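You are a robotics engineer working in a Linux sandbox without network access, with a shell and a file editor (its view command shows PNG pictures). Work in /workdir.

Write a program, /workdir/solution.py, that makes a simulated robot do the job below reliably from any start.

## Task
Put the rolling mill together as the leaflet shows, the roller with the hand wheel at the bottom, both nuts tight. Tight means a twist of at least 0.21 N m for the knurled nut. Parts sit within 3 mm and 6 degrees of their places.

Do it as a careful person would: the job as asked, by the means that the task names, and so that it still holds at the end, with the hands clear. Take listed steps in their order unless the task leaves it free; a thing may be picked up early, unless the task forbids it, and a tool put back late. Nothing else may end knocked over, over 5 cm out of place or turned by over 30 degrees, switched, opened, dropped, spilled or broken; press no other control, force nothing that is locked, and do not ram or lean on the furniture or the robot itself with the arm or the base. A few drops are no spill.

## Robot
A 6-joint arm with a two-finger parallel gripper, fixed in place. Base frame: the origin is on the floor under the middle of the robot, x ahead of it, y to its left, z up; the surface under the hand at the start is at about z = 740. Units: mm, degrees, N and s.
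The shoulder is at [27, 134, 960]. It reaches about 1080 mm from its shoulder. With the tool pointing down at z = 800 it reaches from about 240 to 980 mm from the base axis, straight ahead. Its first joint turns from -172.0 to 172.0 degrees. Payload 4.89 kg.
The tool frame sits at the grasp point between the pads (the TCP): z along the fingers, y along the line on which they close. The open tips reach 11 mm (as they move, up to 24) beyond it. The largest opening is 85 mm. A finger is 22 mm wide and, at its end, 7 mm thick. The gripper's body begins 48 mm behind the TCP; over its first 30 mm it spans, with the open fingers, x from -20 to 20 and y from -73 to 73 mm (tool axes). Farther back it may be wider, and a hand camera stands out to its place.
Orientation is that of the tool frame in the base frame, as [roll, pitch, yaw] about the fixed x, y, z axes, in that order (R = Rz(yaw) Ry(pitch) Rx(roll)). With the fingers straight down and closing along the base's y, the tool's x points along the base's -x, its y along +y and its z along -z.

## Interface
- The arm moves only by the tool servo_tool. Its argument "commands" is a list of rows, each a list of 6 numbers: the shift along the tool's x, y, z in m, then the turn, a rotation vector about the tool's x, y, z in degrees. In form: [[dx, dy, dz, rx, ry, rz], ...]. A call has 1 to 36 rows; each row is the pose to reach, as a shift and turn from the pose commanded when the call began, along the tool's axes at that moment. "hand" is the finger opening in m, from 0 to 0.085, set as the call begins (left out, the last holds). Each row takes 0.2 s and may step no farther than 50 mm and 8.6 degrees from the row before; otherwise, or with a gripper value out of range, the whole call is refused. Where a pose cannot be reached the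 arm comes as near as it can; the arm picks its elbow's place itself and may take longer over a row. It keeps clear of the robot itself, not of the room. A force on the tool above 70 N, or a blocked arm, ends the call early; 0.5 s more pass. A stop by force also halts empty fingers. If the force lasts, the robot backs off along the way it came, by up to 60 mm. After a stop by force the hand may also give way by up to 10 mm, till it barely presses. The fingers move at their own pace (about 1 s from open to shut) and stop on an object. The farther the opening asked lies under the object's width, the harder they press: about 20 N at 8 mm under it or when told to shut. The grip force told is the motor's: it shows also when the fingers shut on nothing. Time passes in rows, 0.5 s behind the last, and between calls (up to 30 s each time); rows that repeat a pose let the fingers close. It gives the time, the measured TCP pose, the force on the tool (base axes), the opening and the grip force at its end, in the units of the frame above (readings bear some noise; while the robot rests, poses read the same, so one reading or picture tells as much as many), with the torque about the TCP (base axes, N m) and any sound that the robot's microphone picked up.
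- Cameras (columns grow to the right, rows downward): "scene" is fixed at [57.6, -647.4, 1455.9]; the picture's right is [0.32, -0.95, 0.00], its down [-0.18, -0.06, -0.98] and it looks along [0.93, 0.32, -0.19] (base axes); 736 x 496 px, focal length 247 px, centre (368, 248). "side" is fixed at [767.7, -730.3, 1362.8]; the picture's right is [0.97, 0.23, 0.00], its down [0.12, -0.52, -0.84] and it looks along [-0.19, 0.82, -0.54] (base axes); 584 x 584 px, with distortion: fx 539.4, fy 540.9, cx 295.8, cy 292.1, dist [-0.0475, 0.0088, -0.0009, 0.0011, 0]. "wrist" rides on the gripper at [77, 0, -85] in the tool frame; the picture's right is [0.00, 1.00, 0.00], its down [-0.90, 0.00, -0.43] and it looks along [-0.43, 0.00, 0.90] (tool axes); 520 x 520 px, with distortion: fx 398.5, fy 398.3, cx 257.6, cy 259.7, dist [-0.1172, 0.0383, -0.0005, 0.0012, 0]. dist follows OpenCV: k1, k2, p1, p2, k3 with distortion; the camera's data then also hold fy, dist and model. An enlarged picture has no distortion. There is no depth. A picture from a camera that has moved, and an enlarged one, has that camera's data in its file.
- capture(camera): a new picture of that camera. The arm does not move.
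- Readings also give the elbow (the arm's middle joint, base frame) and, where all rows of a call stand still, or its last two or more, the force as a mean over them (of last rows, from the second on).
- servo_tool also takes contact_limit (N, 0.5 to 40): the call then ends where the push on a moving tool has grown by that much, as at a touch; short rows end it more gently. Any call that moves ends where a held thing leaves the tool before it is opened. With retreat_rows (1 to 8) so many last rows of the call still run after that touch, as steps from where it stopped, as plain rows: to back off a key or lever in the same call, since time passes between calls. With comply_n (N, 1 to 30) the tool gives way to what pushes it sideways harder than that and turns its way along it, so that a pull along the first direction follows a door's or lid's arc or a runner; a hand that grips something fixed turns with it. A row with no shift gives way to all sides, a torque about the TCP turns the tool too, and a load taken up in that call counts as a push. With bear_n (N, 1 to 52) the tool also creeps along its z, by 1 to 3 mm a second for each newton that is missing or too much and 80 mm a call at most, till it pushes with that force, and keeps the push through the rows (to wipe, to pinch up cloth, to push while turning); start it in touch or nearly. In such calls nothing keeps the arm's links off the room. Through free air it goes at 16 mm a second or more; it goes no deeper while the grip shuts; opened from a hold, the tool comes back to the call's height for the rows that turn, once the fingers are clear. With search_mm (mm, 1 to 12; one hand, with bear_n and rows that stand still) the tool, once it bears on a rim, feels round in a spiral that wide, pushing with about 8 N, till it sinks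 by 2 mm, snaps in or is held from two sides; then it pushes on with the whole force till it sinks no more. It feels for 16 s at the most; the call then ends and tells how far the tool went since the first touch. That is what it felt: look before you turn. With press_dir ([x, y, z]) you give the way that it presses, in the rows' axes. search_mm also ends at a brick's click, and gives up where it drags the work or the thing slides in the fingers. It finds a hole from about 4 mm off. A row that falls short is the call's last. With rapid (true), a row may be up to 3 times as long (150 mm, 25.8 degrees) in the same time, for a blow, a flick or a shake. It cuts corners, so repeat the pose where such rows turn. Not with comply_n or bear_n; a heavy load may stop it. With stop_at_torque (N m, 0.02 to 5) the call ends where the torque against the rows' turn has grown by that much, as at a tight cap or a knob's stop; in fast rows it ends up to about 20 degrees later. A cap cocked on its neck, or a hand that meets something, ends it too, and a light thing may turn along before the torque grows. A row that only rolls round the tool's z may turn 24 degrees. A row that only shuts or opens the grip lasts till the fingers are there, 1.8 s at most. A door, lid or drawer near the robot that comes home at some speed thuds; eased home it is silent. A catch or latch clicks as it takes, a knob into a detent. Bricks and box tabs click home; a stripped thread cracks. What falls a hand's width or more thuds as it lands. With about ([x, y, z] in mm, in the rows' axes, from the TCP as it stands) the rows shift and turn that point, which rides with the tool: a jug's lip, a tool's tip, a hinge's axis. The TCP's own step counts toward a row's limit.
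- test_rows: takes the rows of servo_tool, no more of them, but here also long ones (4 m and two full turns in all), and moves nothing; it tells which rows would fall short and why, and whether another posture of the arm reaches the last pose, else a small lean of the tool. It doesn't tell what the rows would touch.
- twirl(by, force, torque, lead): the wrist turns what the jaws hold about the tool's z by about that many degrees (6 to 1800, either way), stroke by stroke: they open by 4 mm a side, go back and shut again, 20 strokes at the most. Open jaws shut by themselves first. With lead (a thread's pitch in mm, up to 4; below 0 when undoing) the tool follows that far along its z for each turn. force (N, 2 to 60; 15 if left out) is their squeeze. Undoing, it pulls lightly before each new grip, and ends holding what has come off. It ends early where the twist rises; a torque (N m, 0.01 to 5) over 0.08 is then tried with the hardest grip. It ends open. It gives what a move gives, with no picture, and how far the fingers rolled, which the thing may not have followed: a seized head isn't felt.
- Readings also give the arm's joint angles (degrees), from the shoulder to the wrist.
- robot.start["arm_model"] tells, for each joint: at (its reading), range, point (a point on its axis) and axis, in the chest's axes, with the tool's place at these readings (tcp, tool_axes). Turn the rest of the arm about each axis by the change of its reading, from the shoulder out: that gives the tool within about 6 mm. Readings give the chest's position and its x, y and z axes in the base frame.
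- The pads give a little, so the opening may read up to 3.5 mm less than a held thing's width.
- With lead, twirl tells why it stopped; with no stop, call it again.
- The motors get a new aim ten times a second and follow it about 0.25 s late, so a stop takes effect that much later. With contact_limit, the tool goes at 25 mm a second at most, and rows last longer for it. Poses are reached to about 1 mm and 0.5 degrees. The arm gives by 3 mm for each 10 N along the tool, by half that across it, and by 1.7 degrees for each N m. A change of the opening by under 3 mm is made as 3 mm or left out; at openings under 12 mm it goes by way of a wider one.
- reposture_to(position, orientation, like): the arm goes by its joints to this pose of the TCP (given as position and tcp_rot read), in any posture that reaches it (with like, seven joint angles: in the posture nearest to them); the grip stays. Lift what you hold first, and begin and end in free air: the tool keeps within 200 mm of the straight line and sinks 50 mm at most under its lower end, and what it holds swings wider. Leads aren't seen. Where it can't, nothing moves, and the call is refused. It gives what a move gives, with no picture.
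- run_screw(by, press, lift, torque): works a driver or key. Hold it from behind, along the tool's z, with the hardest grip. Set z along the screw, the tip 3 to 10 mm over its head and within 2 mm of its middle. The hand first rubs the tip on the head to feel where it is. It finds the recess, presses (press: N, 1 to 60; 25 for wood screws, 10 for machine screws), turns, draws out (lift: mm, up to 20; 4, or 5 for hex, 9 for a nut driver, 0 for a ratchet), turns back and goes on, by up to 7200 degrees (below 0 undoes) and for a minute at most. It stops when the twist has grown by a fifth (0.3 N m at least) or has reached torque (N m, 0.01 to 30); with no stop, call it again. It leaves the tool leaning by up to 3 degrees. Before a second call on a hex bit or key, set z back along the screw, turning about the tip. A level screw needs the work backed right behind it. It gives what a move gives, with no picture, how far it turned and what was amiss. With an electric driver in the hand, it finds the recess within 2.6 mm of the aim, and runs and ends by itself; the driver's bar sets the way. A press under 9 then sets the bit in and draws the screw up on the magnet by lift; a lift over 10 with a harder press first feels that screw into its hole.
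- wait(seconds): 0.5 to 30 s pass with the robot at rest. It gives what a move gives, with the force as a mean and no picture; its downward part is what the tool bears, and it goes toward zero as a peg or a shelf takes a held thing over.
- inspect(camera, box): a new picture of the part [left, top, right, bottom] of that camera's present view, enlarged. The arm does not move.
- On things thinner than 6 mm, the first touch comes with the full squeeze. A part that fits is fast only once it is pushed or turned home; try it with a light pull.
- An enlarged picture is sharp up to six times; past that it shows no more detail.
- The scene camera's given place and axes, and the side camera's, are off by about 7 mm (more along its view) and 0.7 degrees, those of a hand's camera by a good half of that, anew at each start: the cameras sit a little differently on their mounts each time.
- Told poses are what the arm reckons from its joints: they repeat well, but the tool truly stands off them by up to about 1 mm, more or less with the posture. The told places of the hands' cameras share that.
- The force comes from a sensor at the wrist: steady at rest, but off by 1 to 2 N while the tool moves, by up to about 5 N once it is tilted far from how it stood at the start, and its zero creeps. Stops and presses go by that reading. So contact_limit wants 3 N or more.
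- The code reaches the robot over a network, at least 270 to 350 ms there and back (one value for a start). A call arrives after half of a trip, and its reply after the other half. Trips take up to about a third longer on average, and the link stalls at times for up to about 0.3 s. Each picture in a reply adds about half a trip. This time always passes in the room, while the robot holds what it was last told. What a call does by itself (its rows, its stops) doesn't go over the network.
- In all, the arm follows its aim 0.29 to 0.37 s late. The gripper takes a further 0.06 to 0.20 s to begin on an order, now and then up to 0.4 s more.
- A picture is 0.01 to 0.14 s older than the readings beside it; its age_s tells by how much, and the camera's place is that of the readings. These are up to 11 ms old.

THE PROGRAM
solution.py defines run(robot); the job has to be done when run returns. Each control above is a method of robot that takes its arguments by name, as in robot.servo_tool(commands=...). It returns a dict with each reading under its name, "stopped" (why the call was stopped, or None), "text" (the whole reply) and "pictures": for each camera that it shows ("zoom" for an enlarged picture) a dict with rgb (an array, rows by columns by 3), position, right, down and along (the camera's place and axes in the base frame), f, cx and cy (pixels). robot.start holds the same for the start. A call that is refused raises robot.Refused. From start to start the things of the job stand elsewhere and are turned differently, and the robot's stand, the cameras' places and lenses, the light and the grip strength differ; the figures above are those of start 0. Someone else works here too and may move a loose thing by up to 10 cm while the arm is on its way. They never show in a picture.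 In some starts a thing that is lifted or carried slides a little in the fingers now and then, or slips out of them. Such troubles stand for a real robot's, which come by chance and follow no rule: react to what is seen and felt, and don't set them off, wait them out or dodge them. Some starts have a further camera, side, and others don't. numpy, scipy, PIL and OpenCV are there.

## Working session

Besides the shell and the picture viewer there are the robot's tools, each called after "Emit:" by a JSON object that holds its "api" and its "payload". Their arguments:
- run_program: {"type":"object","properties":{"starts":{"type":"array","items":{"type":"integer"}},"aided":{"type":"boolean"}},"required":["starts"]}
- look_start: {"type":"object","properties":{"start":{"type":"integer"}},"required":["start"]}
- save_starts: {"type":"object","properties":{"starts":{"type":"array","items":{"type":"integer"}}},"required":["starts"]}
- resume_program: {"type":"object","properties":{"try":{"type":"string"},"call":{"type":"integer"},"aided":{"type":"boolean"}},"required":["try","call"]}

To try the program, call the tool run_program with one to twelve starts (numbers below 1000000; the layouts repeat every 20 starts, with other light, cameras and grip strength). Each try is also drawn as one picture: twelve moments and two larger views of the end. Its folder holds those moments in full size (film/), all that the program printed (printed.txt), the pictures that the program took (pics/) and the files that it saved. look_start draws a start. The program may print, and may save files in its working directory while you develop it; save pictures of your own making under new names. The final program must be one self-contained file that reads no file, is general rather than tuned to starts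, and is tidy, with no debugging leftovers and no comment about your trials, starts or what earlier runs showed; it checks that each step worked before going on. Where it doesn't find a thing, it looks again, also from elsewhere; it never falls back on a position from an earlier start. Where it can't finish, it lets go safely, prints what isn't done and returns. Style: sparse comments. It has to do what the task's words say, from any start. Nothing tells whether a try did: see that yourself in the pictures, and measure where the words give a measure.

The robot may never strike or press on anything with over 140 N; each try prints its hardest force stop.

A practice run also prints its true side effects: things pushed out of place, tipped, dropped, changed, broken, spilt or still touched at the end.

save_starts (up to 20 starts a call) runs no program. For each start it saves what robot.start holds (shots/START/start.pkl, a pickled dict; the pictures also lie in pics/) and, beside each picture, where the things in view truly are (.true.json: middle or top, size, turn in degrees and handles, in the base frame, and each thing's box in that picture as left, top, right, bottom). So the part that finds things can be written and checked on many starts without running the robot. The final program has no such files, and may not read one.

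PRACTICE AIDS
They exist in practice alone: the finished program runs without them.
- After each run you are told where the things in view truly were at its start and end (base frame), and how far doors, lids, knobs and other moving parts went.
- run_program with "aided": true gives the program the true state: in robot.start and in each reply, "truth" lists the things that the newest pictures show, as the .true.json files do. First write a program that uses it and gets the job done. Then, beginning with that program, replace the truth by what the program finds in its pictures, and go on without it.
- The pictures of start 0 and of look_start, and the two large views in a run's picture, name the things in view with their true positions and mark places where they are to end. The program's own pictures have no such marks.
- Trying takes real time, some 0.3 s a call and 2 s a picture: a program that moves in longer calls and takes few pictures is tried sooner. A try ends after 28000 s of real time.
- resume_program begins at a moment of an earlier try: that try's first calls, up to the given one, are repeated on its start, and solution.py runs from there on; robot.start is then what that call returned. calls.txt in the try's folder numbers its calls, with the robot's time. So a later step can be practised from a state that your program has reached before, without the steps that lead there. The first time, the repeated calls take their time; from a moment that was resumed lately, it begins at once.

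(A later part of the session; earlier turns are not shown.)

```bash
cd /workdir && cat src/e_arm.py src/f_room.py
```

```text
# ---------------------------------------------------------------- the arm

SHOULDER, OFFSET, UPPER, FORE, WRIST, HAND = np.array([60, 0, 960]), 134, 425, 392, 100, 242
JOINT_RANGE = np.array([[-165, -80, 14, 30, 22, -170], [165, 105, 152, 250, 158, 170]])
FLANGE = pose(np.array([-X, Z, Y]).T, HAND * Y)


def forward(q):
    """The tool's pose at these joint angles, and points along the forearm and wrist."""
    elbow = shift(SHOULDER) @ turn(Z, q[0]) @ turn(Y, q[1]) @ shift(UPPER * Z) @ turn(Y, q[2])
    wrist = elbow @ shift(0, OFFSET, FORE) @ turn(Y, -q[3])
    head = wrist @ shift(WRIST * X) @ turn(X, -q[4])
    links = np.vstack([apply(elbow, np.linspace(0, FORE, 8)[:, None] * Z),
                       apply(wrist, [[0, -65, 0], [0, 0, 0], [50, 0, 0]]), apply(head, [[0, -15, 0], [0, 55, 0]])])
    return head @ turn(Y, q[5]) @ FLANGE, links


def joints(T):
    """The joint angles that reach a tool pose with the elbow up, or None."""
    w = T[:3, 3] - HAND * T[:3, 2] - SHOULDER
    if np.hypot(*w[:2]) < OFFSET + 120:
        return None
    pan = np.arctan2(w[1], w[0]) - np.arcsin(OFFSET / np.hypot(*w[:2]))
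    A = turn(Z, -np.degrees(pan))[:3, :3]
    R, w = A @ T[:3, :3], A @ w
    lean = np.arctan2(-R[0, 2], -R[2, 2])
    u = np.array([np.cos(lean), 0, -np.sin(lean)])
    x, _, z = w - WRIST * u
    bend = np.arccos(np.clip((x * x + z * z - UPPER ** 2 - FORE ** 2) / (2 * UPPER * FORE), -1, 1))
    lift = np.arctan2(x, z) - np.arctan2(FORE * np.sin(bend), UPPER + FORE * np.cos(bend))
    q = np.degrees([pan, lift, bend, lift + bend - lean, np.arccos(np.clip(R[1, 2], -1, 1)),
                    np.arctan2(u @ R[:, 1], -u @ R[:, 0])])
    return q if np.all((q > JOINT_RANGE[0]) & (q < JOINT_RANGE[1])) else None


def effort(a, b):
    """Roughly how many degrees the tool has to turn or travel between two sets of joint angles."""
    d = a - b
    return np.linalg.norm([2 * d[0], 1.5 * d[1], d[2], d[1] + d[2] - d[3], d[4], d[5] - d[0]])


class Arm:
    """Moves the tool through poses and takes pictures with the hand camera."""

    def __init__(self, robot):
        self.robot, self.lens, self.mount = robot, robot.start['pictures']['wrist'], EYE
        self.T = self.read(robot.start)

    def read(self, reply):
        self.reply, self.opening = reply, reply['opening']
        self.q = np.delete(reply['joint angles'], 2)
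        return pose(Rotation.from_euler('xyz', reply['tcp_rot'], degrees=True).as_matrix(), reply['position'])

    def move(self, path, opening=None, stride=45, rest=1, **options):
        """Goes straight from pose to pose; returns whether it got to the end."""
        rows = [T for A, B in zip([self.T] + path, path) for T in line(A, B, stride)] + path[-1:] * rest
        if opening is not None:
            options['hand'] = opening / 1000
        while rows:
            n = len(list(itertools.takewhile(lambda T: gap(self.T, T)[1] < 160, rows[:36])))
            commands = [list(untwist(inv(self.T) @ T) * [0.001, 0.001, 0.001, 1, 1, 1]) for T in rows[:n]]
            reached = self.read(self.robot.servo_tool(commands=commands, **options))
            self.T, rows = rows[n - 1], rows[n:]
            if self.reply['stopped'] or max(gap(reached, self.T)) > (12 if rows else 5):
                self.T = reached
                return False
        return True

    def set_opening(self, opening):
        self.move([self.T], opening, rest=0)

    def roll_to(self, wrist):
        self.move([self.T @ turn(Z, by) for by in np.linspace(0, wrist - self.q[5], 4)[1:]])

    def twirl(self, **options):
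        self.T = self.read(self.robot.twirl(**options))
        return self.reply

    def look(self, target=None, radius=0):
        """A picture of a ball round the target, or of the whole view."""
        lens = self.lens
        size = np.array(lens['rgb'].shape[1::-1])
        corner, side = np.zeros(2), size.min()
        if target is not None:
            q = apply(inv(self.T @ CAMERA @ self.mount), target)
            xy = q[:2] / q[2]
            k1, k2 = lens.get('dist', (0, 0))[:2]
            middle = xy * (1 + k1 * (xy @ xy) + k2 * (xy @ xy) ** 2) * lens['f'] + [lens['cx'], lens['cy']]
            side = np.clip(2 * radius * lens['f'] / q[2], side / 7, side)
            corner = np.clip(middle - side / 2, 0, size - side)
        picture = self.robot.inspect(camera='wrist', box=[int(v) for v in (*corner, *(corner + side))])
        view = View(picture['pictures']['zoom'], self.mount, self.opening)
        self.T = view.told @ inv(CAMERA)
        return view


# ---------------------------------------------------------------- finding room for the hand

TABLE, BOARD_HEIGHT = 740, 9


class Thing:
    """Something on the table; `place` is its pose in the mill's frame, once it belongs to the mill."""

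    def __init__(self, kind, T, place=None, views=()):
        self.kind, self.T, self.place, self.views, self.stand = kind, T, place, list(views), None

    @property
    def at(self):
        return self.T[:3, 3]


class Room:
    """What stands on the table, and the ways round it."""

    def __init__(self):
        self.table, self.things, self.mill, self.failed_grips = TABLE, [], EYE, []

    def move_mill(self, T):
        self.mill = T
        for thing in self.things:
            if thing.place is not None:
                thing.T = T @ thing.place

    def put(self, thing, T):
        """Notes where a loose part is, and the stand under it if it lies that high."""
        self.things = [t for t in self.things if t not in (thing, thing.stand)]
        thing.T, thing.stand, stand = T, None, STANDS.get(thing.kind)
        if stand and abs(T[2, 3] + stand.shape.low[2] - self.mill[2, 3]) < 5 and self.space(T[None, :3, 3]) > 25:
            thing.stand = Thing(stand, shift(thing.at) @ turn(Z, heading(T)))
            self.things.append(thing.stand)
        self.things.append(thing)

    def grounded(self, kind, T, eye):
        """Slides a part along the line of sight onto the ground, as a picture tells distance least well."""
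        over_board = BOARD.shape.distance(apply(inv(self.mill), T[None, :3, 3]) * [1, 1, 0] - Z)[0] < 0
        sight = T[:3, 3] - eye
        k = (self.table + BOARD_HEIGHT * over_board - apply(T, kind.shape.corners)[:, 2].min()) / sight[2]
        S = shift(k * sight) @ T
        return S if abs(k) < 0.03 and self.space(S[None, :3, 3]) > 6 else T

    def loose(self, kind=None):
        return [t for t in self.things if t.place is None and t.kind.colour and kind in (None, t.kind)]

    def is_at(self, kind, T, place):
        return np.all(np.less(kind.gap(T, self.mill @ place), (2.4, 4.5)))

    def lacks(self, kind):
        return sum(t.kind is kind for t in self.things) < sum(k is kind for k, _ in STEPS)

    def shapes(self, *ignore):
        """All that can hide something."""
        return [(t.kind.shape, t.T) for t in self.things if t not in ignore and t.kind is not BOARD]

    def space(self, points):
        """How far each point is from all that stands on the board."""
        return np.min([shape.distance(apply(inv(T), points)) for shape, T in self.shapes()], axis=0)

    def clearance(self, shape, T, limit, ignore=()):
        """How near a shape comes to the table and the things on it, up to the limit."""
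        least = min(limit, (shape.corners @ T[2, :3]).min() + T[2, 3] - self.table)
        things = [t for t in self.things if t not in ignore]
        for thing, d in zip(things, shape.distance(apply(inv(T), np.reshape([t.at for t in things], (-1, 3))))):
            other = thing.kind.shape
            if d - other.radius < least and least > 0:
                M = inv(T) @ thing.T
                least = other.reach(apply(inv(M), shape.skin), shape.reach(apply(M, other.skin), least))
        return least

    def arm_fits(self, q):
        if q is None:
            return False
        links = forward(q)[1]
        return links[:, 2].min() > self.table + 75 and all(
            t.kind.shape.reach(apply(inv(t.T), links), 70) >= 70 for t in self.things if t.kind.shape.radius > 100)

    def room_for(self, T, opening, limit, load=None, ignore=()):
        """The clearance of the hand, and of a load given as (shape, pose in the hand)."""
        least = self.clearance(hand_shape(2 * round(opening / 2)), T, limit, ignore)
        return self.clearance(load[0], T @ load[1], least, ignore) if load and least > 0 else least

    def route(self, start, q, goal, opening, load=None):
        """A free way to the goal by the joints, drawing up and back at either end where that is needed."""
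        margin = self.room_for(goal, opening, self.room_for(start, opening, 25, load), load) - 1

        def drawn_back(T, height):
            outward = unit((T[:3, 3] - SHOULDER) * [1, 1, 0])
            return shift(height * (Z - 0.5 * outward * (np.hypot(*T[:2, 3]) > 700))) @ T

        for rise, fall in sorted(itertools.product((0, 40, 90, 160, 260), repeat=2), key=sum):
            stops = [q, joints(drawn_back(start, rise)) if rise else q, joints(drawn_back(goal, fall)), joints(goal)]
            if any(s is None for s in stops):
                continue
            fine = [a + (b - a) * s for a, b in zip(stops, stops[1:])
                    for s in np.linspace(0, 1, 1 + int(np.ceil(effort(a, b) / 1.5)))[1:]]
            path = [forward(s)[0] for s in fine]
            order = sorted(range(len(path) - 2), key=lambda k: k * 5 % 8)
            if all(self.room_for(path[k], opening, margin, load) >= margin and self.arm_fits(fine[k])
                   for k in order if k % 2):
                return thin_out(start, path[:-1] + [goal])
        return None

    def viewpoint(self, q, target, distance, elevations, azimuths):
        """The handiest tool pose that shows the target, clear of the fingers and, if it can be, of other things."""
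        others = [(shape, inv(T)) for shape, T in self.shapes() if shape.distance(apply(inv(T), [target]))[0] > 15]
        choices = []
        for (rank, elevation), azimuth, roll in itertools.product(enumerate(elevations), azimuths, (0, 180)):
            sight = turn(Z, azimuth + 90) @ turn(X, 90 + elevation) @ turn(Z, roll)
            T = shift(target) @ sight @ shift(-distance * Z) @ turn(X, -9) @ inv(CAMERA)
            there, eye = joints(T), (T @ CAMERA)[:3, 3]
            if there is not None:
                hidden = any(shape.hides(apply(M, eye), apply(M, [target]), 8)[0] for shape, M in others)
                choices.append((hidden, effort(q, there) + 60 * rank + angle(T[:3, 2], -Z), T, there))
        return next((T for _, _, T, there in sorted(choices, key=lambda c: c[:2])
                     if self.arm_fits(there) and self.room_for(T, 85, 25) >= 25), None)


def thin_out(start, path):
    """Keeps as few of the poses as one row's step allows."""
    kept = [start]
    for T, following in zip(path, path[1:]):
        if np.any(np.greater(gap(kept[-1], following), (44, 7.9))):
            kept.append(T)
    return kept[1:] + path[-1:]
```

```bash
cd /workdir && cat src/g_scout.py src/h_grips.py
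```

```text
# ---------------------------------------------------------------- finding things

PADS = Kind('finger pads', Shape(finger_pieces(85.2), step=1))
FIRST_ROUND = [(40, -20), (-220, -20), (280, -20)]
SECOND_ROUND = [(130, -130), (130, 80), (370, 90), (370, -130), (-110, -130), (-110, 80), (-330, -20)]


class Scout:
    """Finds things with the hand camera and keeps the room up to date."""

    def __init__(self, arm, room):
        self.arm, self.room, self.board_hue = arm, room, None

    def go(self, T, opening=85):
        path = None if T is None else self.room.route(self.arm.T, self.arm.q, T, opening)
        return path is not None and self.arm.move(path, opening)

    def face(self, target, distance, elevations=(80, 68), azimuths=range(0, 360, 20)):
        return self.go(self.room.viewpoint(self.arm.q, target, distance, elevations, azimuths))

    def circle(self, target, distance):
        """Faces a point in the mill from each side in turn, the nearest side first."""
        F = self.room.mill
        outward = apply(inv(F), target) - Y
        for side in sorted((90, 0, 180, 270), key=lambda a: turn(Z, a)[:3, 0] @ outward):
            if self.face(target, distance, (60, 72), heading(F) + side + np.array([0, -15, 15, -30, 30])):
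                yield side

    def calibrate(self, view):
        """The open finger pads show how the camera really sits on the hand."""
        view.camera, steps = view.told, np.arange(-18, 18.1, 1.5)
        guesses = search(PADS, view, [[view.told @ inv(CAMERA)]], box(steps, steps, steps), 1.5, 1,
                         edge_maps(view, 5, []))
        T, share = best_fit(PADS, view, guesses, (2, 1.5, 1, 1, 0.6, 0.5, 0.5), (30, 30, 30, 1, 1, 1), None)
        if share > PADS.sure:
            self.arm.mount = inv(CAMERA) @ inv(T) @ view.told
            view.camera = view.told @ self.arm.mount
        return share > PADS.sure

    def find_mill(self):
        """Stays above the tallest things until the frame and the leaflet are known."""
        room, pictures = self.room, self.arm.robot.start['pictures']
        hints = [p for name in ('scene', 'side') if name in pictures
                 for p in blue_patches(View(pictures[name]), TABLE + 40)[:2]]
        hints += [apply(turn(Z, a), [r, 0, TABLE + 40]) for r in (620, 800) for a in (20, 0, -20, -40, -60, 40)]
        room.table = TABLE + 270
        for hint in hints:
            view = self.face(hint, 400) and self.arm.look()
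            room.things = [Thing(FRAME, EYE, EYE)]
            if view and self.calibrate(view) and self.locate_mill(view, hint):
                room.things.append(Thing(BOARD, room.mill))
                return self.find_leaflet()
            room.things = []
        raise Trouble('the mill frame was not found')

    def locate_mill(self, view, hint):
        room, on_board = self.room, np.r_[hint[:2], TABLE + BOARD_HEIGHT]
        guesses = search(FRAME, view, lying_poses([EYE], on_board, 5), grid(160, 5), 6, 5,
                         edge_maps(view, 6, [view.hand]))
        T, share = best_fit(FRAME, view, guesses, (8, 5, 3, 2), (30, 30, 6, 1, 1, 30))
        if share < FRAME.sure or not view.inside(view.project(T[:3, 3]), 80)[0]:
            return False
        room.move_mill(T)
        return self.refit_mill(self.arm.look(apply(T, 40 * Z), 125), 8)

    def refit_mill(self, view, reach=3, blockers=()):
        room = self.room
        level = shift(room.mill[:3, 3]) @ turn(Z, heading(room.mill))
        slack = np.array([0.5, 0.5, 0.25, 0.1, 0.1, 0.3]) * reach
        T, share = fit(FRAME.shape, room.mill, [view], (reach, 2, 1.2, 0.8, 0.6), slack,
                       room.shapes(room.things[0]) + list(blockers), level)
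        if share > 0.45:
            room.move_mill(T)
        return share > 0.45

    def review_mill(self):
        centre = apply(self.room.mill, 40 * Z)
        if self.face(centre, 400) and not self.refit_mill(self.arm.look(centre, 125), 8):
            self.locate_mill(self.arm.look(), centre)

    def find_leaflet(self):
        room, F = self.room, self.room.mill
        poses = [[F @ shift(-BOARD_HEIGHT * Z) @ turn(Z, yaw)] for yaw in range(-15, 16)]
        behind_board = box(range(-150, 151, 3), range(126, 280, 3), [0]) @ F[:3, :3].T
        for station in FIRST_ROUND + SECOND_ROUND:
            view = self.face(apply(F, [*station, 0]), 430) and self.arm.look()
            if not view:
                continue
            view.drop_thin_lines()
            known = room.shapes()
            guesses = search(LEAFLET, view, poses, behind_board, 3, 6, edge_maps(view, 3, [view.hand, *known]))
            T, share = best_fit(LEAFLET, view, guesses, (4, 3, 2), (30, 30, 0.5, 0.2, 0.2, 30), known)
            bare = view.covered([(BOARD.shape, F)]) & ~view.covered([view.hand, *known])
            if share > LEAFLET.sure and view.inside(view.project(T[:3, 3]), 0)[0] and bare.any():
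                room.things.append(Thing(LEAFLET, T))
                room.table, self.board_hue = F[2, 3] - BOARD_HEIGHT, np.median(view.hues()[bare], axis=0)
                return
        raise Trouble('the leaflet was not found, so it is not safe to reach down')

    def tinted(self, kind, view, T, blockers):
        """Whether what would show of a part has its colour."""
        v, u = np.nonzero(view.covered([(kind.shape, T)]))
        v, u = v[::1 + len(v) // 1500], u[::1 + len(v) // 1500]
        points = view.camera[:3, 3] + view.rays(np.c_[u, v]) * view.scale(T[:3, 3]) * view.f
        shown = view.shows(points, blockers)
        return shown.sum() > 10 and kind.coloured(np.median(view.hues()[v, u][shown], axis=0) - self.board_hue)

    def in_sight(self, view, at, radius, ignore=()):
        """Whether the camera sees most of a ball."""
        points = at + 0.6 * radius * np.vstack([view.camera[:3, :2].T, -view.camera[:3, :2].T])
        return view.inside(view.project(points)).all() and view.shows(points, self.room.shapes(*ignore)).sum() > 2

    def identify(self, kinds, at, spread):
        """Enlarges a place and notes the part that lies there, if it is of one of these kinds."""
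        room, view = self.room, self.arm.look(at, max(k.shape.radius for k in kinds) * 1.1 + spread + 4)
        (u, v), r = view.project(at)[0].astype(int), int(14 / view.scale(at))
        hues = view.hues()[max(v - r, 0):v + r, max(u - r, 0):u + r] - self.board_hue
        found = []
        for kind in kinds:
            if hues.size and kind.coloured(hues).mean() > 0.2 and not any(share > 0.78 for share, _, _ in found):
                T, share = recognise(kind, view, at, spread, room.shapes())
                if share > kind.sure and room.space(T[None, :3, 3]) > -2 and self.tinted(kind, view, T, room.shapes()):
                    found.append((share, kind, T))
        if found:
            _, kind, T = max(found, key=lambda f: f[0])
            room.put(Thing(kind, T, views=[view]), room.grounded(kind, T, view.camera[:3, 3]) if kind.small else T)
        return bool(found)

    def scan(self, faintest):
        """Drops the parts that are gone from the present view and adds those that are new in it."""
        room, view = self.room, self.arm.look()
        for thing in room.loose():
            kind = thing.kind
            if self.in_sight(view, thing.at, kind.shape.radius, [thing]) and fit(
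                    kind.shape, thing.T, [view], (2.5, 1.5), kind.slack(3, 3), room.shapes(thing))[1] < 0.4:
                room.things.remove(thing)
        level = room.mill[2, 3] + 8
        middle = view.on_level(view.size / 2, level + 12)[0]
        for kind in filter(room.lacks, (PLAIN, PATTERN, YOKE, FEED)):
            known = [(t.kind.shape, t.T) for t in room.things if t.kind not in (BOARD, CRADLE, RISER)]
            guesses = search(kind, view, lying_poses([EYE], middle, 6), grid(270, 6), 5, 4,
                             edge_maps(view, 5, [view.hand, *known]))
            fits = [fit(kind.shape, T, [view], (6, 4, 2.5, 1.5), kind.slack(20, 10), known) for T in guesses]
            for T, share in sorted(fits, key=lambda f: -f[1]):
                if (share > 0.6 * kind.sure and view.inside(view.project(apply(T, kind.shape.corners)), 0).all()
                        and self.tinted(kind, view, T, known) and self.identify([kind], T[:3, 3], 16)):
                    break
        for strength, at in spots(view, level, room.shapes()):
            kinds = list(filter(room.lacks, (NUT, SPRING, SADDLE, PRESSURE)))
            x, y, _ = apply(inv(room.mill), at)
            if (kinds and strength > faintest and abs(x) < 480 and -260 < y < 330 and self.in_sight(view, at, 30)
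                    and all(np.linalg.norm(t.at - at) > 20 for t in room.loose())):
                self.identify(kinds, at, 12)

    def strays(self, kind, view, mm):
        """The pixels that have a part's colour where nothing that is known would show it."""
        hues, things = view.hues() - self.board_hue, [t for t in self.room.things if t.kind.colour]
        odd = (oddness(view, mm) > 0.25) | view.covered([(t.kind.shape, t.T) for t in things])
        for thing in things:
            odd &= ~(view.covered([(thing.kind.shape, thing.T)], 1) & thing.kind.coloured(hues))
        return odd & kind.coloured(hues)

    def search_mill(self, kind):
        """Looks from all sides for a part that lies on, in or close by the mill."""
        room, centre = self.room, apply(self.room.mill, 50 * Z)
        points = apply(room.mill, box(range(-132, 133, 6), range(-120, 103, 6), range(6, 140, 6)))
        space = np.minimum(room.space(points), points[:, 2] - room.mill[2, 3])
        points = points[(space > 3) & (space < 20)]
        votes = np.zeros(len(points))
        for _ in self.circle(centre, 300):
            view = self.arm.look()
            mm, shown = view.scale(centre), view.shows(points, room.shapes())
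            strays = cv2.GaussianBlur(self.strays(kind, view, mm) * 1.0, (0, 0), kind.shape.radius / 4 / mm)
            u, v = view.project(points[shown]).astype(int).T
            votes[shown] += strays[v, u] - 0.3
        for _ in range(3):
            at = points[votes.argmax()]
            if votes.max() < 0.2 or any(self.identify([kind], at, 6 + kind.shape.radius / 3)
                                        for _ in self.circle(at, 230)):
                return
            votes[np.linalg.norm(points - at, axis=1) < 25] = 0

    def survey(self, kinds, near=None):
        """Looks over the table until all parts of these kinds are known, first where one was lost."""
        room, F = self.room, self.room.mill
        if near is not None:
            if self.face(np.r_[near[:2], F[2, 3]], 400, (80, 68, 55)):
                self.scan(0.5)
            for kind in filter(room.lacks, kinds):
                self.search_mill(kind)
        stations = [(apply(F, [*s, 0]), 430, (80, 68), 0.56) for s in FIRST_ROUND]
        stations += [(apply(F, [*s, 0]), 340, (65, 80), 0.42) for s in SECOND_ROUND]
        for target, distance, elevations, faintest in stations:
            if any(map(room.lacks, kinds)) and self.face(target, distance, elevations):
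                self.scan(faintest)

    def refresh(self, thing):
        """Looks for a part about where it was; earlier pictures decide between poses that fit alike."""
        kind, blockers = thing.kind, self.room.shapes(thing)
        view = self.arm.look(thing.at, kind.shape.radius * 1.1 + 12)
        T, share = fit(kind.shape, thing.T, [view], (4, 3, 2, 1.2, 0.8, 0.6), kind.slack(8, 15), blockers)
        if kind.small or share < kind.sure:
            found = [settle(kind, view, T, share, blockers), recognise(kind, view, thing.at, 8, blockers)]
            T, share = max((f for f in found if f[1] > max(found[0][1], found[1][1]) - 0.15), key=lambda f: f[1] + sum(
                fit(kind.shape, f[0], [v], (2, 1, 0.6), kind.slack(2, 1), blockers)[1] for v in thing.views))
        if share > 0.85 * kind.sure and self.tinted(kind, view, T, blockers):
            self.room.put(thing, kind.nearest(T, thing.T))
            thing.views = thing.views[-2:] + [view]
            return True
        return False

    def study(self, thing):
        """Looks closely at a part and its neighbours."""
        if self.face(thing.at, 240, (80, 68, 55)):
            for other in self.room.loose():
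                if gap(other.T, thing.T)[0] < 60 + other.kind.shape.radius:
                    self.refresh(other)

    def sits(self, kind, place):
        """Whether the camera sees a part in its place, and not stuck above it or upside down."""
        room = self.room
        view = self.arm.look((room.mill @ place)[:3, 3], kind.shape.radius + 40)
        self.refit_mill(view, 3, [(kind.shape, room.mill @ place)])
        goal, blockers = room.mill @ place, room.shapes()
        reaches, slack = (2.5, 1.5, 1, 0.6), kind.slack(1, 3) * [0.5, 0.5, 3, 1, 1, 1]
        T, share = fit(kind.shape, goal, [view], reaches, slack, blockers)
        rivals = [shift(h * Z) @ goal for h in range(5, 26, 4)] + [goal @ turn(X, 180)]
        return (share > max(kind.sure, best_fit(kind, view, rivals, reaches, slack, blockers)[1] - 0.06)
                and room.is_at(kind, T, place) and self.tinted(kind, view, T, blockers))

    def confirm(self, kind, place):
        """Looks whether a part is in its place, from several sides if need be; it then belongs to the mill."""
        room = self.room
        found = [t for t in room.loose(kind) if room.is_at(kind, t.T, place)]
        there = found or self.sits(kind, place) or any(
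            self.sits(kind, place) for _ in self.circle((room.mill @ place)[:3, 3], 230))
        if there:
            room.things = [t for t in room.things if t not in found] + [Thing(kind, room.mill @ place, place)]
        return bool(there)


# ---------------------------------------------------------------- choosing grips

ALONG_X, ALONG_Y, ALONG_Z = turn(Z, 90), EYE, turn(X, 90)
STANDOFF = 55


class Grip:
    """The tool's pose on a part. The jaws close along `line`; their tips reach `depth` past `centre`."""

    def __init__(self, line, width, depth, lean, roll, centre, side, cost):
        self.width, self.cost = width, cost
        facing = shift(centre) @ line @ turn(Y, 180 + lean) @ turn(Z, roll)
        self.tool = facing @ shift(side, 0, depth - fingertip(width))


def grips(line, width, depths, leans=(0,), rolls=(0, 180), centre=(0, 0, 0), sides=(0,)):
    return [Grip(line, width, depth, lean, roll, centre, side, 12 * rank + abs(side))
            for (rank, depth), lean, roll, side in itertools.product(enumerate(depths), leans, rolls, sides)]


def block_grips(height):
    return [grip for line, width in ((ALONG_X, 20.8), (ALONG_Y, 32), (ALONG_Z, height))
            for grip in grips(line, width, (5, 2, -1), range(0, 360, 15))]


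# Grips with which a part can go into the mill, and all that serve to set it down another way.
FITTING = {SADDLE: grips(ALONG_X, 20.8, (3, 1)), SPRING: grips(ALONG_X, 20.8, (-3, -6)),
           PRESSURE: grips(ALONG_X, 20.8, (-1.5,)), PLAIN: grips(ALONG_Y, 32, (9, 6), centre=8 * X),
           PATTERN: grips(ALONG_Y, 32, (9, 6)), YOKE: grips(ALONG_Y, 54, (5, 3)),
           NUT: grips(ALONG_Y, 27.7, (4.5,), rolls=range(0, 360, 45), centre=1.75 * Z),
           FEED: grips(ALONG_X, 60, (4, 2, -1), (-22,), (0,), -4 * Y)}
HANDLING = {SADDLE: block_grips(18), SPRING: block_grips(33), PRESSURE: block_grips(20),
            NUT: grips(ALONG_Y, 27.7, (5, 3, 1), range(0, 360, 15), centre=1.75 * Z, sides=(0, -4, 4)),
            PLAIN: grips(ALONG_Y, 32, (9, 5), (-30, -15, 0, 15, 30), centre=8 * X),
            PATTERN: grips(ALONG_Y, 32, (9, 5), (-30, -15, 0, 15, 30)),
            YOKE: grips(ALONG_Y, 54, (3, 0), (-40, -20, 0, 20, 40)),
            FEED: grips(ALONG_Y, 36, (2, 0), (-40, -20, 0, 20, 40)) + grips(ALONG_X, 60, (2, 0), (-40, -20, 0, 20, 40))}


class Plan:
    """How to take a part, and in which attitude to set it down if it does not go straight into the mill."""

    def __init__(self, grip, twin, opening, rest):
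        self.grip, self.twin, self.opening = grip, twin, opening
        self.fitting, self.rest = rest is None, EYE if rest is None else rest

    def tool(self, thing):
        return thing.T @ self.twin @ self.grip.tool


def lean_of(T):
    return angle(T[:3, 2], -Z)


def room_to_take(room, thing, T, width, opening):
    """The hand's clearance on its way in and as it closes; below zero if the arm cannot do it."""
    back = T @ shift(-STANDOFF * Z)
    if not all(room.arm_fits(joints(S)) for S in (T, back, shift(40 * Z) @ T)):
        return -1
    if any(np.all(np.less(gap(T, S), (6, 12))) for S in room.failed_grips[-3:]):
        return -1
    least = 4
    for S, jaws in [(T, width), (T, opening)] + [(T @ shift(-d * Z), opening) for d in (12, 30, STANDOFF)]:
        least = room.room_for(S, jaws, least, ignore=[thing]) if least > 0 else least
    return least


def cheapest(room, thing, options):
    """Of (cost, grip, twin, rest) options, the best that has room, counting a tight squeeze as a cost."""
    best, plan = np.inf, None
    for cost, grip, twin, rest in sorted(options, key=lambda option: option[0]):
        for margin, extra in ((16, 0), (8, 15)):
            if cost + extra < best:
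                clear = room_to_take(room, thing, thing.T @ twin @ grip.tool, grip.width, grip.width + margin)
                if clear >= 1.5 and cost + extra + 10 * (4 - clear) < best:
                    best, plan = cost + extra + 10 * (4 - clear), Plan(grip, twin, grip.width + margin, rest)
    return plan


def plan_fitting(room, q, thing, goal):
    options = []
    for grip in FITTING[thing.kind]:
        end = joints(goal @ grip.tool)
        if not room.arm_fits(end) or joints(shift(110 * Z) @ goal @ grip.tool) is None:
            continue
        for twin in thing.kind.twins:
            T = thing.T @ twin @ grip.tool
            start = joints(T) if lean_of(T) < 50 else None
            if start is not None:
                travel = effort(q, start) + effort(start, end) + 2 * abs(end[5])
                options.append((grip.cost + lean_of(T) + 0.05 * travel, grip, twin, None))
    return cheapest(room, thing, options)


def plan_turning(room, q, thing, rests):
    """A grip with which the part can be set down in one of these attitudes, the first if possible."""
    kind = thing.kind
    for rest in rests:
        options = []
        for grip, twin in itertools.product(HANDLING[kind], kind.twins):
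            T, down = thing.T @ twin @ grip.tool, rest @ grip.tool
            leans = np.array([lean_of(T), lean_of(down)])
            start = joints(T) if leans.max() < 66 else None
            if start is None:
                continue
            tips = apply(down, hand_shape(2 * round(grip.width / 2)).corners)[:, 2].min()
            spare = tips - apply(rest, kind.shape.corners)[:, 2].min()
            if spare > 1.5:
                cost = grip.cost + np.linalg.norm(leans) + 10 * max(0, 3 - spare) + 0.05 * effort(q, start)
                options.append((cost + 40 * (min(T[2, 0], down[2, 0]) < -0.3), grip, twin, rest))
        plan = cheapest(room, thing, options)
        if plan:
            return plan
    return None


def free_places(room, q, kind, rest, held, opening):
    """Poses on the board, well away from all else, in which the hand can leave the part that it holds."""
    F, lying = room.mill, shift(-apply(rest, kind.shape.corners)[:, 2].min() * Z) @ rest
    points = apply(F, box(range(-130, 281, 20), range(-150, 61, 20), [12]))
    merit = np.minimum(room.space(points), 75) - 0.1 * np.maximum(np.abs(np.hypot(*points[:, :2].T) - 600) - 50, 0)
    for point in points[np.argsort(-merit)[:40]]:
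        poses = [shift(point - 12 * Z) @ turn(Z, yaw) @ lying for yaw in range(0, 360, 20)]
        reached = [(T, joints(T @ inv(held))) for T in poses]
        for T, there in sorted((r for r in reached if r[1] is not None), key=lambda r: effort(q, r[1])):
            tool, raised = T @ inv(held), shift(20 * Z)
            if (room.arm_fits(there) and joints(tool @ shift(-STANDOFF * Z)) is not None
                    and room.room_for(raised @ tool, opening, 14, (kind.shape, held)) >= 14):
                yield T


def leads_on(room, q, thing, rest, goal):
    """Whether a part that lies so can be taken into the mill, or turned a stage nearer to upright."""
    better = list(itertools.takewhile(lambda other: other is not rest, thing.kind.rests))
    return bool(plan_turning(room, q, thing, better) if better else plan_fitting(room, q, thing, goal))
```

```bash
cd /workdir && cat src/i_job.py wrap.py lg.sh
```

```text
# ---------------------------------------------------------------- the job

SQUEEZE = 14
# Twists in N m at which a nut counts as seated and as tight, and at which the hand stops turning it.
SEATED, TIGHT, FIRM = 0.14, 0.23, 0.33
# How far above its place a part begins to be a close fit.
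ENTRY = {SADDLE: 72, SPRING: 54, PRESSURE: 21, PLAIN: 17, PATTERN: 17, YOKE: 17.1, NUT: 7.1, FEED: 6.6}
NUDGES = [(0, 0, 0), (0, 0, 0), (0.8, 0, 0), (-0.8, 0, 0), (0, 0.8, 0), (0, -0.8, 0)]


class Job:
    """`part` is the kind of part in the hand, `held` its pose there, and `left_at` where one was last seen."""

    def __init__(self, robot):
        self.arm, self.room = Arm(robot), Room()
        self.scout = Scout(self.arm, self.room)
        self.mishaps = Trouble, robot.Refused
        self.part = self.held = self.plan = self.left_at = self.goal = None
        self.twist = 0

    def room_at(self, T, limit):
        """The clearance of the hand with its part."""
        return self.room.room_for(T, self.plan.grip.width, limit, (self.part.shape, self.held))

    def carry(self, path, **options):
        """Moves the part that is held; returns whether the move ran to its end."""
        done = self.arm.move(path, **options)
        if self.arm.opening < self.plan.grip.width - 8:
            name = self.part.name
            self.leave()
            raise Trouble(f'the {name} slipped out of the fingers')
        return done

    def carry_to(self, T):
        path = self.room.route(self.arm.T, self.arm.q, T, self.plan.grip.width, (self.part.shape, self.held))
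        if path is None or not self.carry(path, stride=30):
            raise Trouble(f'there is no free way for the {self.part.name}')

    def draw_back(self):
        arm = self.arm
        way = next((d for d in range(STANDOFF, 130, 10)
                    if self.room.room_for(arm.T @ shift(-d * Z), 85, 8) >= 8), STANDOFF)
        arm.move([arm.T @ shift(-12 * Z), arm.T @ shift(-way * Z)], stride=20)

    def leave(self):
        self.part, self.left_at = None, (self.arm.T @ self.held)[:3, 3]
        self.draw_back()

    def let_go(self, margin=8):
        self.arm.set_opening(self.plan.grip.width + margin)
        self.leave()

    def choose(self, kind):
        """The nearest part of a kind that the hand has room to take, and how."""
        room, things = self.room, sorted(self.room.loose(kind), key=lambda t: gap(t.T, self.goal)[0])
        for closely, thing in itertools.product((False, True), things):
            if closely:
                self.scout.study(thing)
            self.left_at = thing.at
            plan = plan_fitting(room, self.arm.q, thing, self.goal) or plan_turning(room, self.arm.q, thing, kind.rests)
            if plan:
                return thing, plan
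        room.failed_grips = []
        raise Trouble(f'no {kind.name} was found that the hand has room to take')

    def approach(self, kind):
        """Brings the open hand before a part and looks at it from there, until the plan suits what is seen."""
        room = self.room
        for _ in range(4):
            thing, plan = self.choose(kind)
            before = plan.tool(thing)
            if not self.scout.go(before @ shift(-STANDOFF * Z), plan.opening):
                room.failed_grips.append(before)
                continue
            if not self.scout.refresh(thing):
                room.things.remove(thing)
                raise Trouble(f'the {kind.name} is no longer where it was')
            T = plan.tool(thing)
            if np.all(np.less(gap(T, before), (7, 15))) and room_to_take(
                    room, thing, T, plan.grip.width, plan.opening) > 0:
                return thing, plan
        raise Trouble(f'the hand could not line up with the {kind.name}')

    def take(self, thing, plan):
        arm, T, width = self.arm, plan.tool(thing), plan.grip.width
        arm.move([T @ shift(-40 * Z)], stride=15)
        if not arm.move(line(arm.T, T @ shift(-6 * Z), 5) + line(T @ shift(-6 * Z), T, 2), contact_limit=6):
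            arm.move([arm.T @ shift(-1.5 * Z)])
        if gap(arm.T, T)[0] < 5:
            arm.set_opening(width - SQUEEZE)
            if width - 5 < arm.opening < width + 2.5:
                self.room.things.remove(thing)
                self.part, self.plan, self.held = thing.kind, plan, inv(arm.T) @ thing.T @ plan.twin
                return
            arm.set_opening(plan.opening)
        self.room.failed_grips.append(T)
        self.draw_back()
        raise Trouble(f'the fingers did not get hold of the {thing.kind.name}')

    def lift(self):
        """Draws the part up, or back along the fingers, until it is clear of other things."""
        T = self.arm.T
        way = max(Z, -T[:3, 2], key=lambda w: round(min(self.room_at(shift(d * w) @ T, 2) for d in range(6, 61, 6))))
        length = next((d for d in range(40, 140, 10) if self.room_at(shift(d * way) @ T, 10) >= 10), 140)
        if not self.carry([shift(length * way) @ T], stride=5, contact_limit=20):
            self.room.failed_grips.append(T)
            self.carry([T], stride=3, contact_limit=10)
            name = self.part.name
            self.let_go()
            raise Trouble(f'the {name} is caught on something')

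    def sight_part(self, view):
        """Finds how the part sits between the pads; returns whether it is seen."""
        kind, tool = self.part, view.told @ inv(CAMERA)
        T, closing = tool @ self.held, np.abs(self.held[1, :3]) > 0.7
        slack = kind.slack(1, 1) * np.r_[np.where(closing, 1, 6), np.where(closing, 15, 2)]
        steps = np.arange(-12, 12.1, 1.5)
        poses = [[T @ turn(self.held[1, :3], a)] for a in range(-44, 45, 4)]
        guesses = search(kind, view, poses, box(steps, [0], steps) @ tool[:3, :3].T, 1.5, 4,
                         edge_maps(view, 1.5 / view.scale(T[:3, 3]), [view.hand]))
        T, share = best_fit(kind, view, [T] + guesses, (2.5, 1.5, 1, 0.6, 0.5), slack, self.room.shapes())
        if share > 0.75 * kind.sure:
            self.held = kind.nearest(inv(tool) @ T, self.held)
        return share > 0.75 * kind.sure

    def look_at_part(self, around):
        return self.arm.look((self.arm.T @ self.held)[:3, 3], self.part.shape.radius + around)

    def set_down(self):
        """Puts the part on a free place of the board."""
        arm, room, kind, rest = self.arm, self.room, self.part, self.plan.rest
        places = list(itertools.islice(free_places(room, arm.q, kind, rest, self.held, self.plan.grip.width + 12), 24))
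        if not places:
            raise Trouble(f'there is no free place for the {kind.name}')
        T = next((T for T in places if leads_on(room, arm.q, Thing(kind, T), rest, self.goal)), places[0])
        self.carry_to(shift(30 * Z) @ T @ inv(self.held))
        self.sight_part(self.look_at_part(12))
        tool = T @ inv(self.held)
        self.carry([shift(20 * Z) @ tool], stride=10)
        self.carry(line(arm.T, shift(4 * Z) @ tool, 4) + line(shift(4 * Z) @ tool, shift(-2 * Z) @ tool, 1),
                   contact_limit=4)
        room.things.append(Thing(kind, T))
        self.let_go(12)

    def free_hand(self):
        """Sets down what the hand holds: on a free place if it can, else on whatever is under it."""
        with contextlib.suppress(*self.mishaps):
            if self.part:
                self.lift()
                self.set_down()
        with contextlib.suppress(*self.mishaps):
            if self.part:
                self.carry([shift(-250 * Z) @ self.arm.T], stride=3, contact_limit=4)
                self.let_go()

    def fetch(self, kind):
        """Ends with a part in the hand, held so that it can go to its place."""
        for _ in range(4):
            self.take(*self.approach(kind))
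            if self.plan.fitting:
                return
            self.lift()
            self.set_down()
        raise Trouble(f'the {kind.name} could not be turned upright')

    def tool_for(self, place, height):
        return self.room.mill @ shift(height * Z) @ place @ inv(self.held)

    def offset(self, place):
        """Where the part in the hand is, seen from its place."""
        return (inv(self.room.mill @ place) @ self.arm.T @ self.held)[:3, 3]

    def lowest(self, place):
        """How far above its place the part still is when the hand can go no lower."""
        return next((h + 0.5 for h in np.arange(min(round(ENTRY[self.part]) + 3, 30), -0.1, -0.5)
                     if self.room.room_for(self.tool_for(place, h), self.plan.grip.width + 2, 1.5) < 1.5), 0)

    def aim(self, place, height):
        """Lines the part up over its place, by pictures that show both it and the frame."""
        kind, arm, room = self.part, self.arm, self.room
        for _ in range(4):
            view = self.look_at_part(40)
            if not self.sight_part(view):
                raise Trouble(f'the {kind.name} is not seen in the hand')
            if not self.scout.refit_mill(view, 3, [(kind.shape, arm.T @ self.held)]):
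                raise Trouble('the mill frame is not where it was')
            tool = self.tool_for(place, height)
            askew = kind is NUT and (lean_of(self.held) > 3.5 or abs(self.held[0, 3]) > 1.5)
            if askew or self.lowest(place) > min(ENTRY[kind] - 5, 24) or joints(tool) is None:
                raise Trouble(f'the {kind.name} has slid too far in the fingers')
            miss = np.abs(apply(tool @ self.held, kind.shape.corners) - apply(arm.T @ self.held, kind.shape.corners))
            self.carry([tool], stride=10, rest=2)
            if np.all(miss.max(0) < (0.5, 0.5, 2)):
                return

    def lower(self, place, end):
        """Lowers the part until it touches; returns how high above its place it then is."""
        now, heights = self.offset(place)[2], []
        while not heights or now > end:
            now = max(end, now - (4 if end + 7 < now < ENTRY[self.part] - 3 else 1))
            heights.append(now)
        self.carry([self.tool_for(place, h) for h in heights], contact_limit=7)
        return self.offset(place)[2]

    def insert(self, place):
        kind, entry = self.part, ENTRY[self.part]
        before = shift(0, -35, entry + 10) if kind is FEED else shift((130 - place[2, 3] - kind.shape.low[2]) * Z)
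        self.lift()
        self.carry_to(self.tool_for(before @ place, 0))
        for nudge in NUDGES:
            aim = shift(nudge) @ place
            self.aim(aim, entry + 3)
            end = self.lowest(aim) or -1.5
            height = self.lower(aim, end)
            if height < max(end, 0) + 2.5 or kind is NUT and height < entry + 1.5:
                return
            self.carry([self.tool_for(aim, entry + 5)], stride=5, contact_limit=15)
        raise Trouble(f'the {kind.name} does not go in')

    def tighten(self):
        """Turns the nut on with the hardest grip until it is firm or the pads slip; returns the twist it stood."""
        arm, idle, most = self.arm, self.arm.reply, 0
        arm.set_opening(self.plan.grip.width - SQUEEZE)
        for _ in range(24):
            push = np.subtract(arm.reply['contact_force'], idle['contact_force'])
            arm.move([shift(np.clip(0.06 * push[:2], -0.4, 0.4), 0) @ arm.T @ turn(Z, 2.5)])
            most = max(most, arm.reply['torque'][2] - idle['torque'][2])
            if most >= FIRM:
                break
        arm.set_opening(self.plan.grip.width + 12)
        return most

    def screw(self, place):
        """Runs the nut down its stud, keeping the fingers level with it; returns the twist that it was given."""
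        arm, height, sunk, most = self.arm, max(self.offset(place)[2], 0), 0, 0
        start = arm.T @ shift(self.held[:2, 3], 0)
        for _ in range(6):
            reply = arm.twirl(by=1800, force=20, lead=1)
            sunk = min(sunk + reply['fingers rolled'] / 360, height)
            if reply['stopped']:
                arm.roll_to(-30)
            arm.move([shift(-sunk * Z) @ NUT.nearest(start, arm.T)], stride=3, contact_limit=10)
            most = max(most, self.tighten()) if reply['stopped'] else most
            if most >= TIGHT:
                break
        return most

    def attempt(self, kind, place):
        room = self.room
        self.goal = room.mill @ place
        if kind is not NUT and any(room.is_at(kind, t.T, place) for t in room.loose(kind)):
            self.left_at = self.goal[:3, 3]
            return
        self.fetch(kind)
        if kind is not NUT or np.any(np.abs(self.offset(place)) > (2, 2, ENTRY[NUT] + 2)):
            self.insert(place)
        if kind is NUT:
            self.twist = self.screw(place)
            if self.twist < SEATED:
                room.things.append(Thing(kind, shift(3 * Z) @ room.mill @ place))
        self.let_go()

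    def step(self, kind, place):
        """Fits one part; after a mishap it frees the hand, looks round and begins anew."""
        room, scout = self.room, self.scout
        self.left_at, self.twist = None, 0
        for again in range(7):
            try:
                if again:
                    self.free_hand()
                    scout.review_mill()
                scout.survey([kind], self.left_at)
                self.attempt(kind, place)
            except self.mishaps as mishap:
                print(f'Starting the step anew: {mishap}.')
            near = self.left_at is not None and np.hypot(*(self.left_at - (room.mill @ place)[:3, 3])[:2]) < 30
            if near and not self.part and (kind is not NUT or self.twist >= SEATED) and scout.confirm(kind, place):
                return
        raise Trouble(f'the {kind.name} could not be fitted')


def run(robot):
    job, steps = Job(robot), list(STEPS)
    try:
        job.scout.find_mill()
        job.scout.survey([kind for kind, _ in STEPS])
        while steps:
            job.step(steps[0][0], shift(steps[0][1]))
            if steps.pop(0)[0] is NUT:
                print(f'Nut {"tight" if job.twist >= TIGHT else "seated but maybe not tight"}: {job.twist:.2f} N m.')
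        print('The mill is put together.')
    except job.mishaps as mishap:
        print(f'Stopped: {mishap}. Not fitted: {", ".join(kind.name for kind, _ in steps)}.')
        job.free_hand()
    if job.room.things:
        with contextlib.suppress(*job.mishaps):
            job.scout.face(apply(job.room.mill, 60 * Z), 350)


# ---- development logging
import pickle, time, traceback
_log=open('log.txt','w'); _S={'robot':None,'n':0,'views':{}, 'job':None,'t0':time.time()}
np.set_printoptions(precision=2,suppress=True,linewidth=200)
def L(*a):
    _print(*a,file=_log); _log.flush()
_print=print
def print(*a): _print(*a); L('PRINT',*a)
class _Robot:
    def __init__(s,r): s._r=r; s.start=r.start; s.Refused=r.Refused
    def __getattr__(s,n):
        f=getattr(s._r,n)
        def call(**k):
            r=f(**k); _S['n']+=1; _S['reply']=r
            if n!='inspect':
                o={a:(round(b,4) if isinstance(b,float) else b) for a,b in k.items() if a!='commands'}
                extra={a:b for a,b in r.items() if a not in ('time','position','tcp_rot','contact_force','mean force','torque','opening','grasp_force','joint angles','elbow','chest position','chest axes','stopped','text','pictures','truth') and not a.startswith('joints allow')}
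                L(f"  [{_S['n']}] {n} {len(k.get('commands',[]))} {o} t={r['time']:.0f} p={r['position']} F={r['contact_force']} op={r['opening']} g={r['grasp_force']}"+(f" tq={r['torque'][2]}" if _S.get('nut') else ''),('STOP '+str(r['stopped'])[:130]) if r['stopped'] else '', extra or '')
            return r
        return call
def _draw(view,items,name):
    im=np.clip(255*(view.rgb[:,:,::-1]/255.)**(1/1.3),0,255).astype(np.uint8).copy()
    for shape,T,bl in items:
        m=Matches(view,shape,T,0.8,bl)
        if not m.count: continue
        for (u,v),w,o in zip(view.project(apply(T,m.p)),m.weight,m.offset):
            cv2.circle(im,(int(u*16),int(v*16)),12,(0,255,0) if w>0.2 and abs(o)<max(0.35,0.8*m.mm) else (255,0,255),-1,cv2.LINE_AA,4)
    cv2.imwrite(name+'.jpg',im)
_look=Arm.look
def look(s,*a,**k):
    v=_look(s,*a,**k); v.n=_S['n']; v.fits={}; v.all=[]; _flush(); _S['view']=v
    j=_S['job']; p=dict(_S['reply']['pictures']['zoom']); p['rgb']=cv2.imencode('.png',p['rgb'])[1]
    v.rec=dict(pic=p,mount=s.mount,opening=s.opening,things=[(t.kind.name,t.T,t.place) for t in j.room.things],mill=j.room.mill,held=j.held,part=j.part and j.part.name,truth=_S['reply'].get('truth'),hue=j.scout.board_hue,args=a,table=j.room.table,q=s.q)
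    pickle.dump(v.rec,open(f'v{v.n:03d}.pkl','wb'))
    return v
Arm.look=look
def _flush():
    v=_S.get('view')
    if v is not None: _draw(v,[f[1:] for f in v.fits.values()],f'o{v.n:03d}')
_fit=fit
def fit(shape,T,views,reaches=(4,2.5,1.5,.8,.6),slack=(30,)*6,blockers=(),anchor=None):
    T,s=_fit(shape,T,views,reaches,slack,blockers,anchor); v=views[0]; v.all.append((shape,T,s))
    if s>v.fits.get(id(shape),(0,))[0]: v.fits[id(shape)]=(s,shape,T,blockers)
    return T,s
_names={id(k.shape):k.name for k in globals().copy().values() if isinstance(k,Kind)}
def _shares():
    v=_S['view']; return f'v{v.n} '+' '.join(f'{_names[i]}={f[0]:.2f}' for i,f in v.fits.items())
def _rel(T): return untwist(inv(_S['job'].room.mill)@T)
def _hook(cls,name,after):
    f=getattr(cls,name)
    def g(s,*a,**k):
        try: r=f(s,*a,**k)
        except Trouble as e:
            L(f'{name}: TROUBLE {e}',_shares()); raise
        L(f'{name}:',*after(s,r,*a,**k)); return r
    setattr(cls,name,g)
def _sits(s,r,k,p):
    fs=[(T,sh) for shape,T,sh in _S['view'].all if shape is k.shape]; G=s.room.mill@p
    return r,k.name,untwist(inv(G)@k.nearest(fs[0][0],G)),f'{fs[0][1]:.2f}','rivals',' '.join(f'{(inv(G)@T)[2,3]:.0f}:{sh:.2f}' for T,sh in fs[1:]),_shares(),f"real {time.time()-_S['t0']:.0f}"
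_hook(Scout,'calibrate',lambda s,r,v:(r,untwist(s.arm.mount),_shares()))
_hook(Scout,'refit_mill',lambda s,r,*a:(r,untwist(s.room.mill),_shares()))
_hook(Scout,'find_leaflet',lambda s,r:(_rel(s.room.things[-1].T),s.board_hue,_shares()))
_hook(Scout,'identify',lambda s,r,k,at,sp:(r,_rel(shift(at))[:3],_shares()))
_hook(Scout,'search_mill',lambda s,r,k:(k.name,s.room.lacks(k)))
_hook(Scout,'survey',lambda s,r,k,near=None:([f'\n    {t.kind.name} {_rel(t.T)[:3]} tilt {angle(t.kind.nearest(t.T,EYE)[:3,2],Z):.0f}' for t in s.room.loose() if t.kind in k] if near is not None or len(k)>1 else []))
_hook(Scout,'refresh',lambda s,r,t:(r,_rel(t.T),_shares()))
_hook(Scout,'sits',_sits)
_hook(Job,'approach',lambda s,r,k:(k.name,'direct' if r[1].fitting else f'rest {untwist(r[1].rest)[3:]}',f'w={r[1].grip.width} open={r[1].opening} cost={r[1].grip.cost} lean={lean_of(r[1].tool(r[0])):.0f}'))
_hook(Job,'take',lambda s,r,*a:(untwist(s.held),))
_hook(Job,'sight_part',lambda s,r,v:(r,untwist(s.held),_shares()))
_hook(Job,'aim',lambda s,r,p,h:(_rel(s.arm.T@s.held),))
_hook(Job,'lower',lambda s,r,p,e:(f'end {e:.1f} got {r:.1f}',))
_hook(Job,'set_down',lambda s,r:(_rel(s.room.things[-1].T),))
_hook(Scout,'study',lambda s,r,t:(_rel(t.T),))
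_hook(Job,'screw',lambda s,r,p:(f'{r:.2f}',))
_tighten=Job.tighten
def tighten(s):
    _S['nut']=1; r=_tighten(s); _S['nut']=0; L(f'tighten: {r:.2f}'); return r
Job.tighten=tighten
_leads=leads_on
def leads_on(*a):
    r=_leads(*a); L('leads_on:',r,_rel(a[2].T)); return r
_init=Job.__init__
def init(s,r): _init(s,r); _S['job']=s
Job.__init__=init
_run=run
def run(robot):
    try: _run(_Robot(robot))
    except Exception: L(traceback.format_exc()); _print(traceback.format_exc()[-300:])
    _flush()
#!/bin/bash
# lg.sh run from-regex nlines [calls]
sed -n "/$2/,\$p" runs/$1/log.txt | sed -E 's/\{"joints allow.*//; s/; the commanded pose.*//; s/the force on the tool changed by as much as was asked/touch/; s/  +/ /g; s/servo_tool //' | if [ -z "$4" ]; then grep -v -E '^ \[.*g=[0-9.]+ ?$'; else cat; fi | grep -v -E '^(refit_mill: True|survey:$)' | head -$3 | cut -c1-170
```

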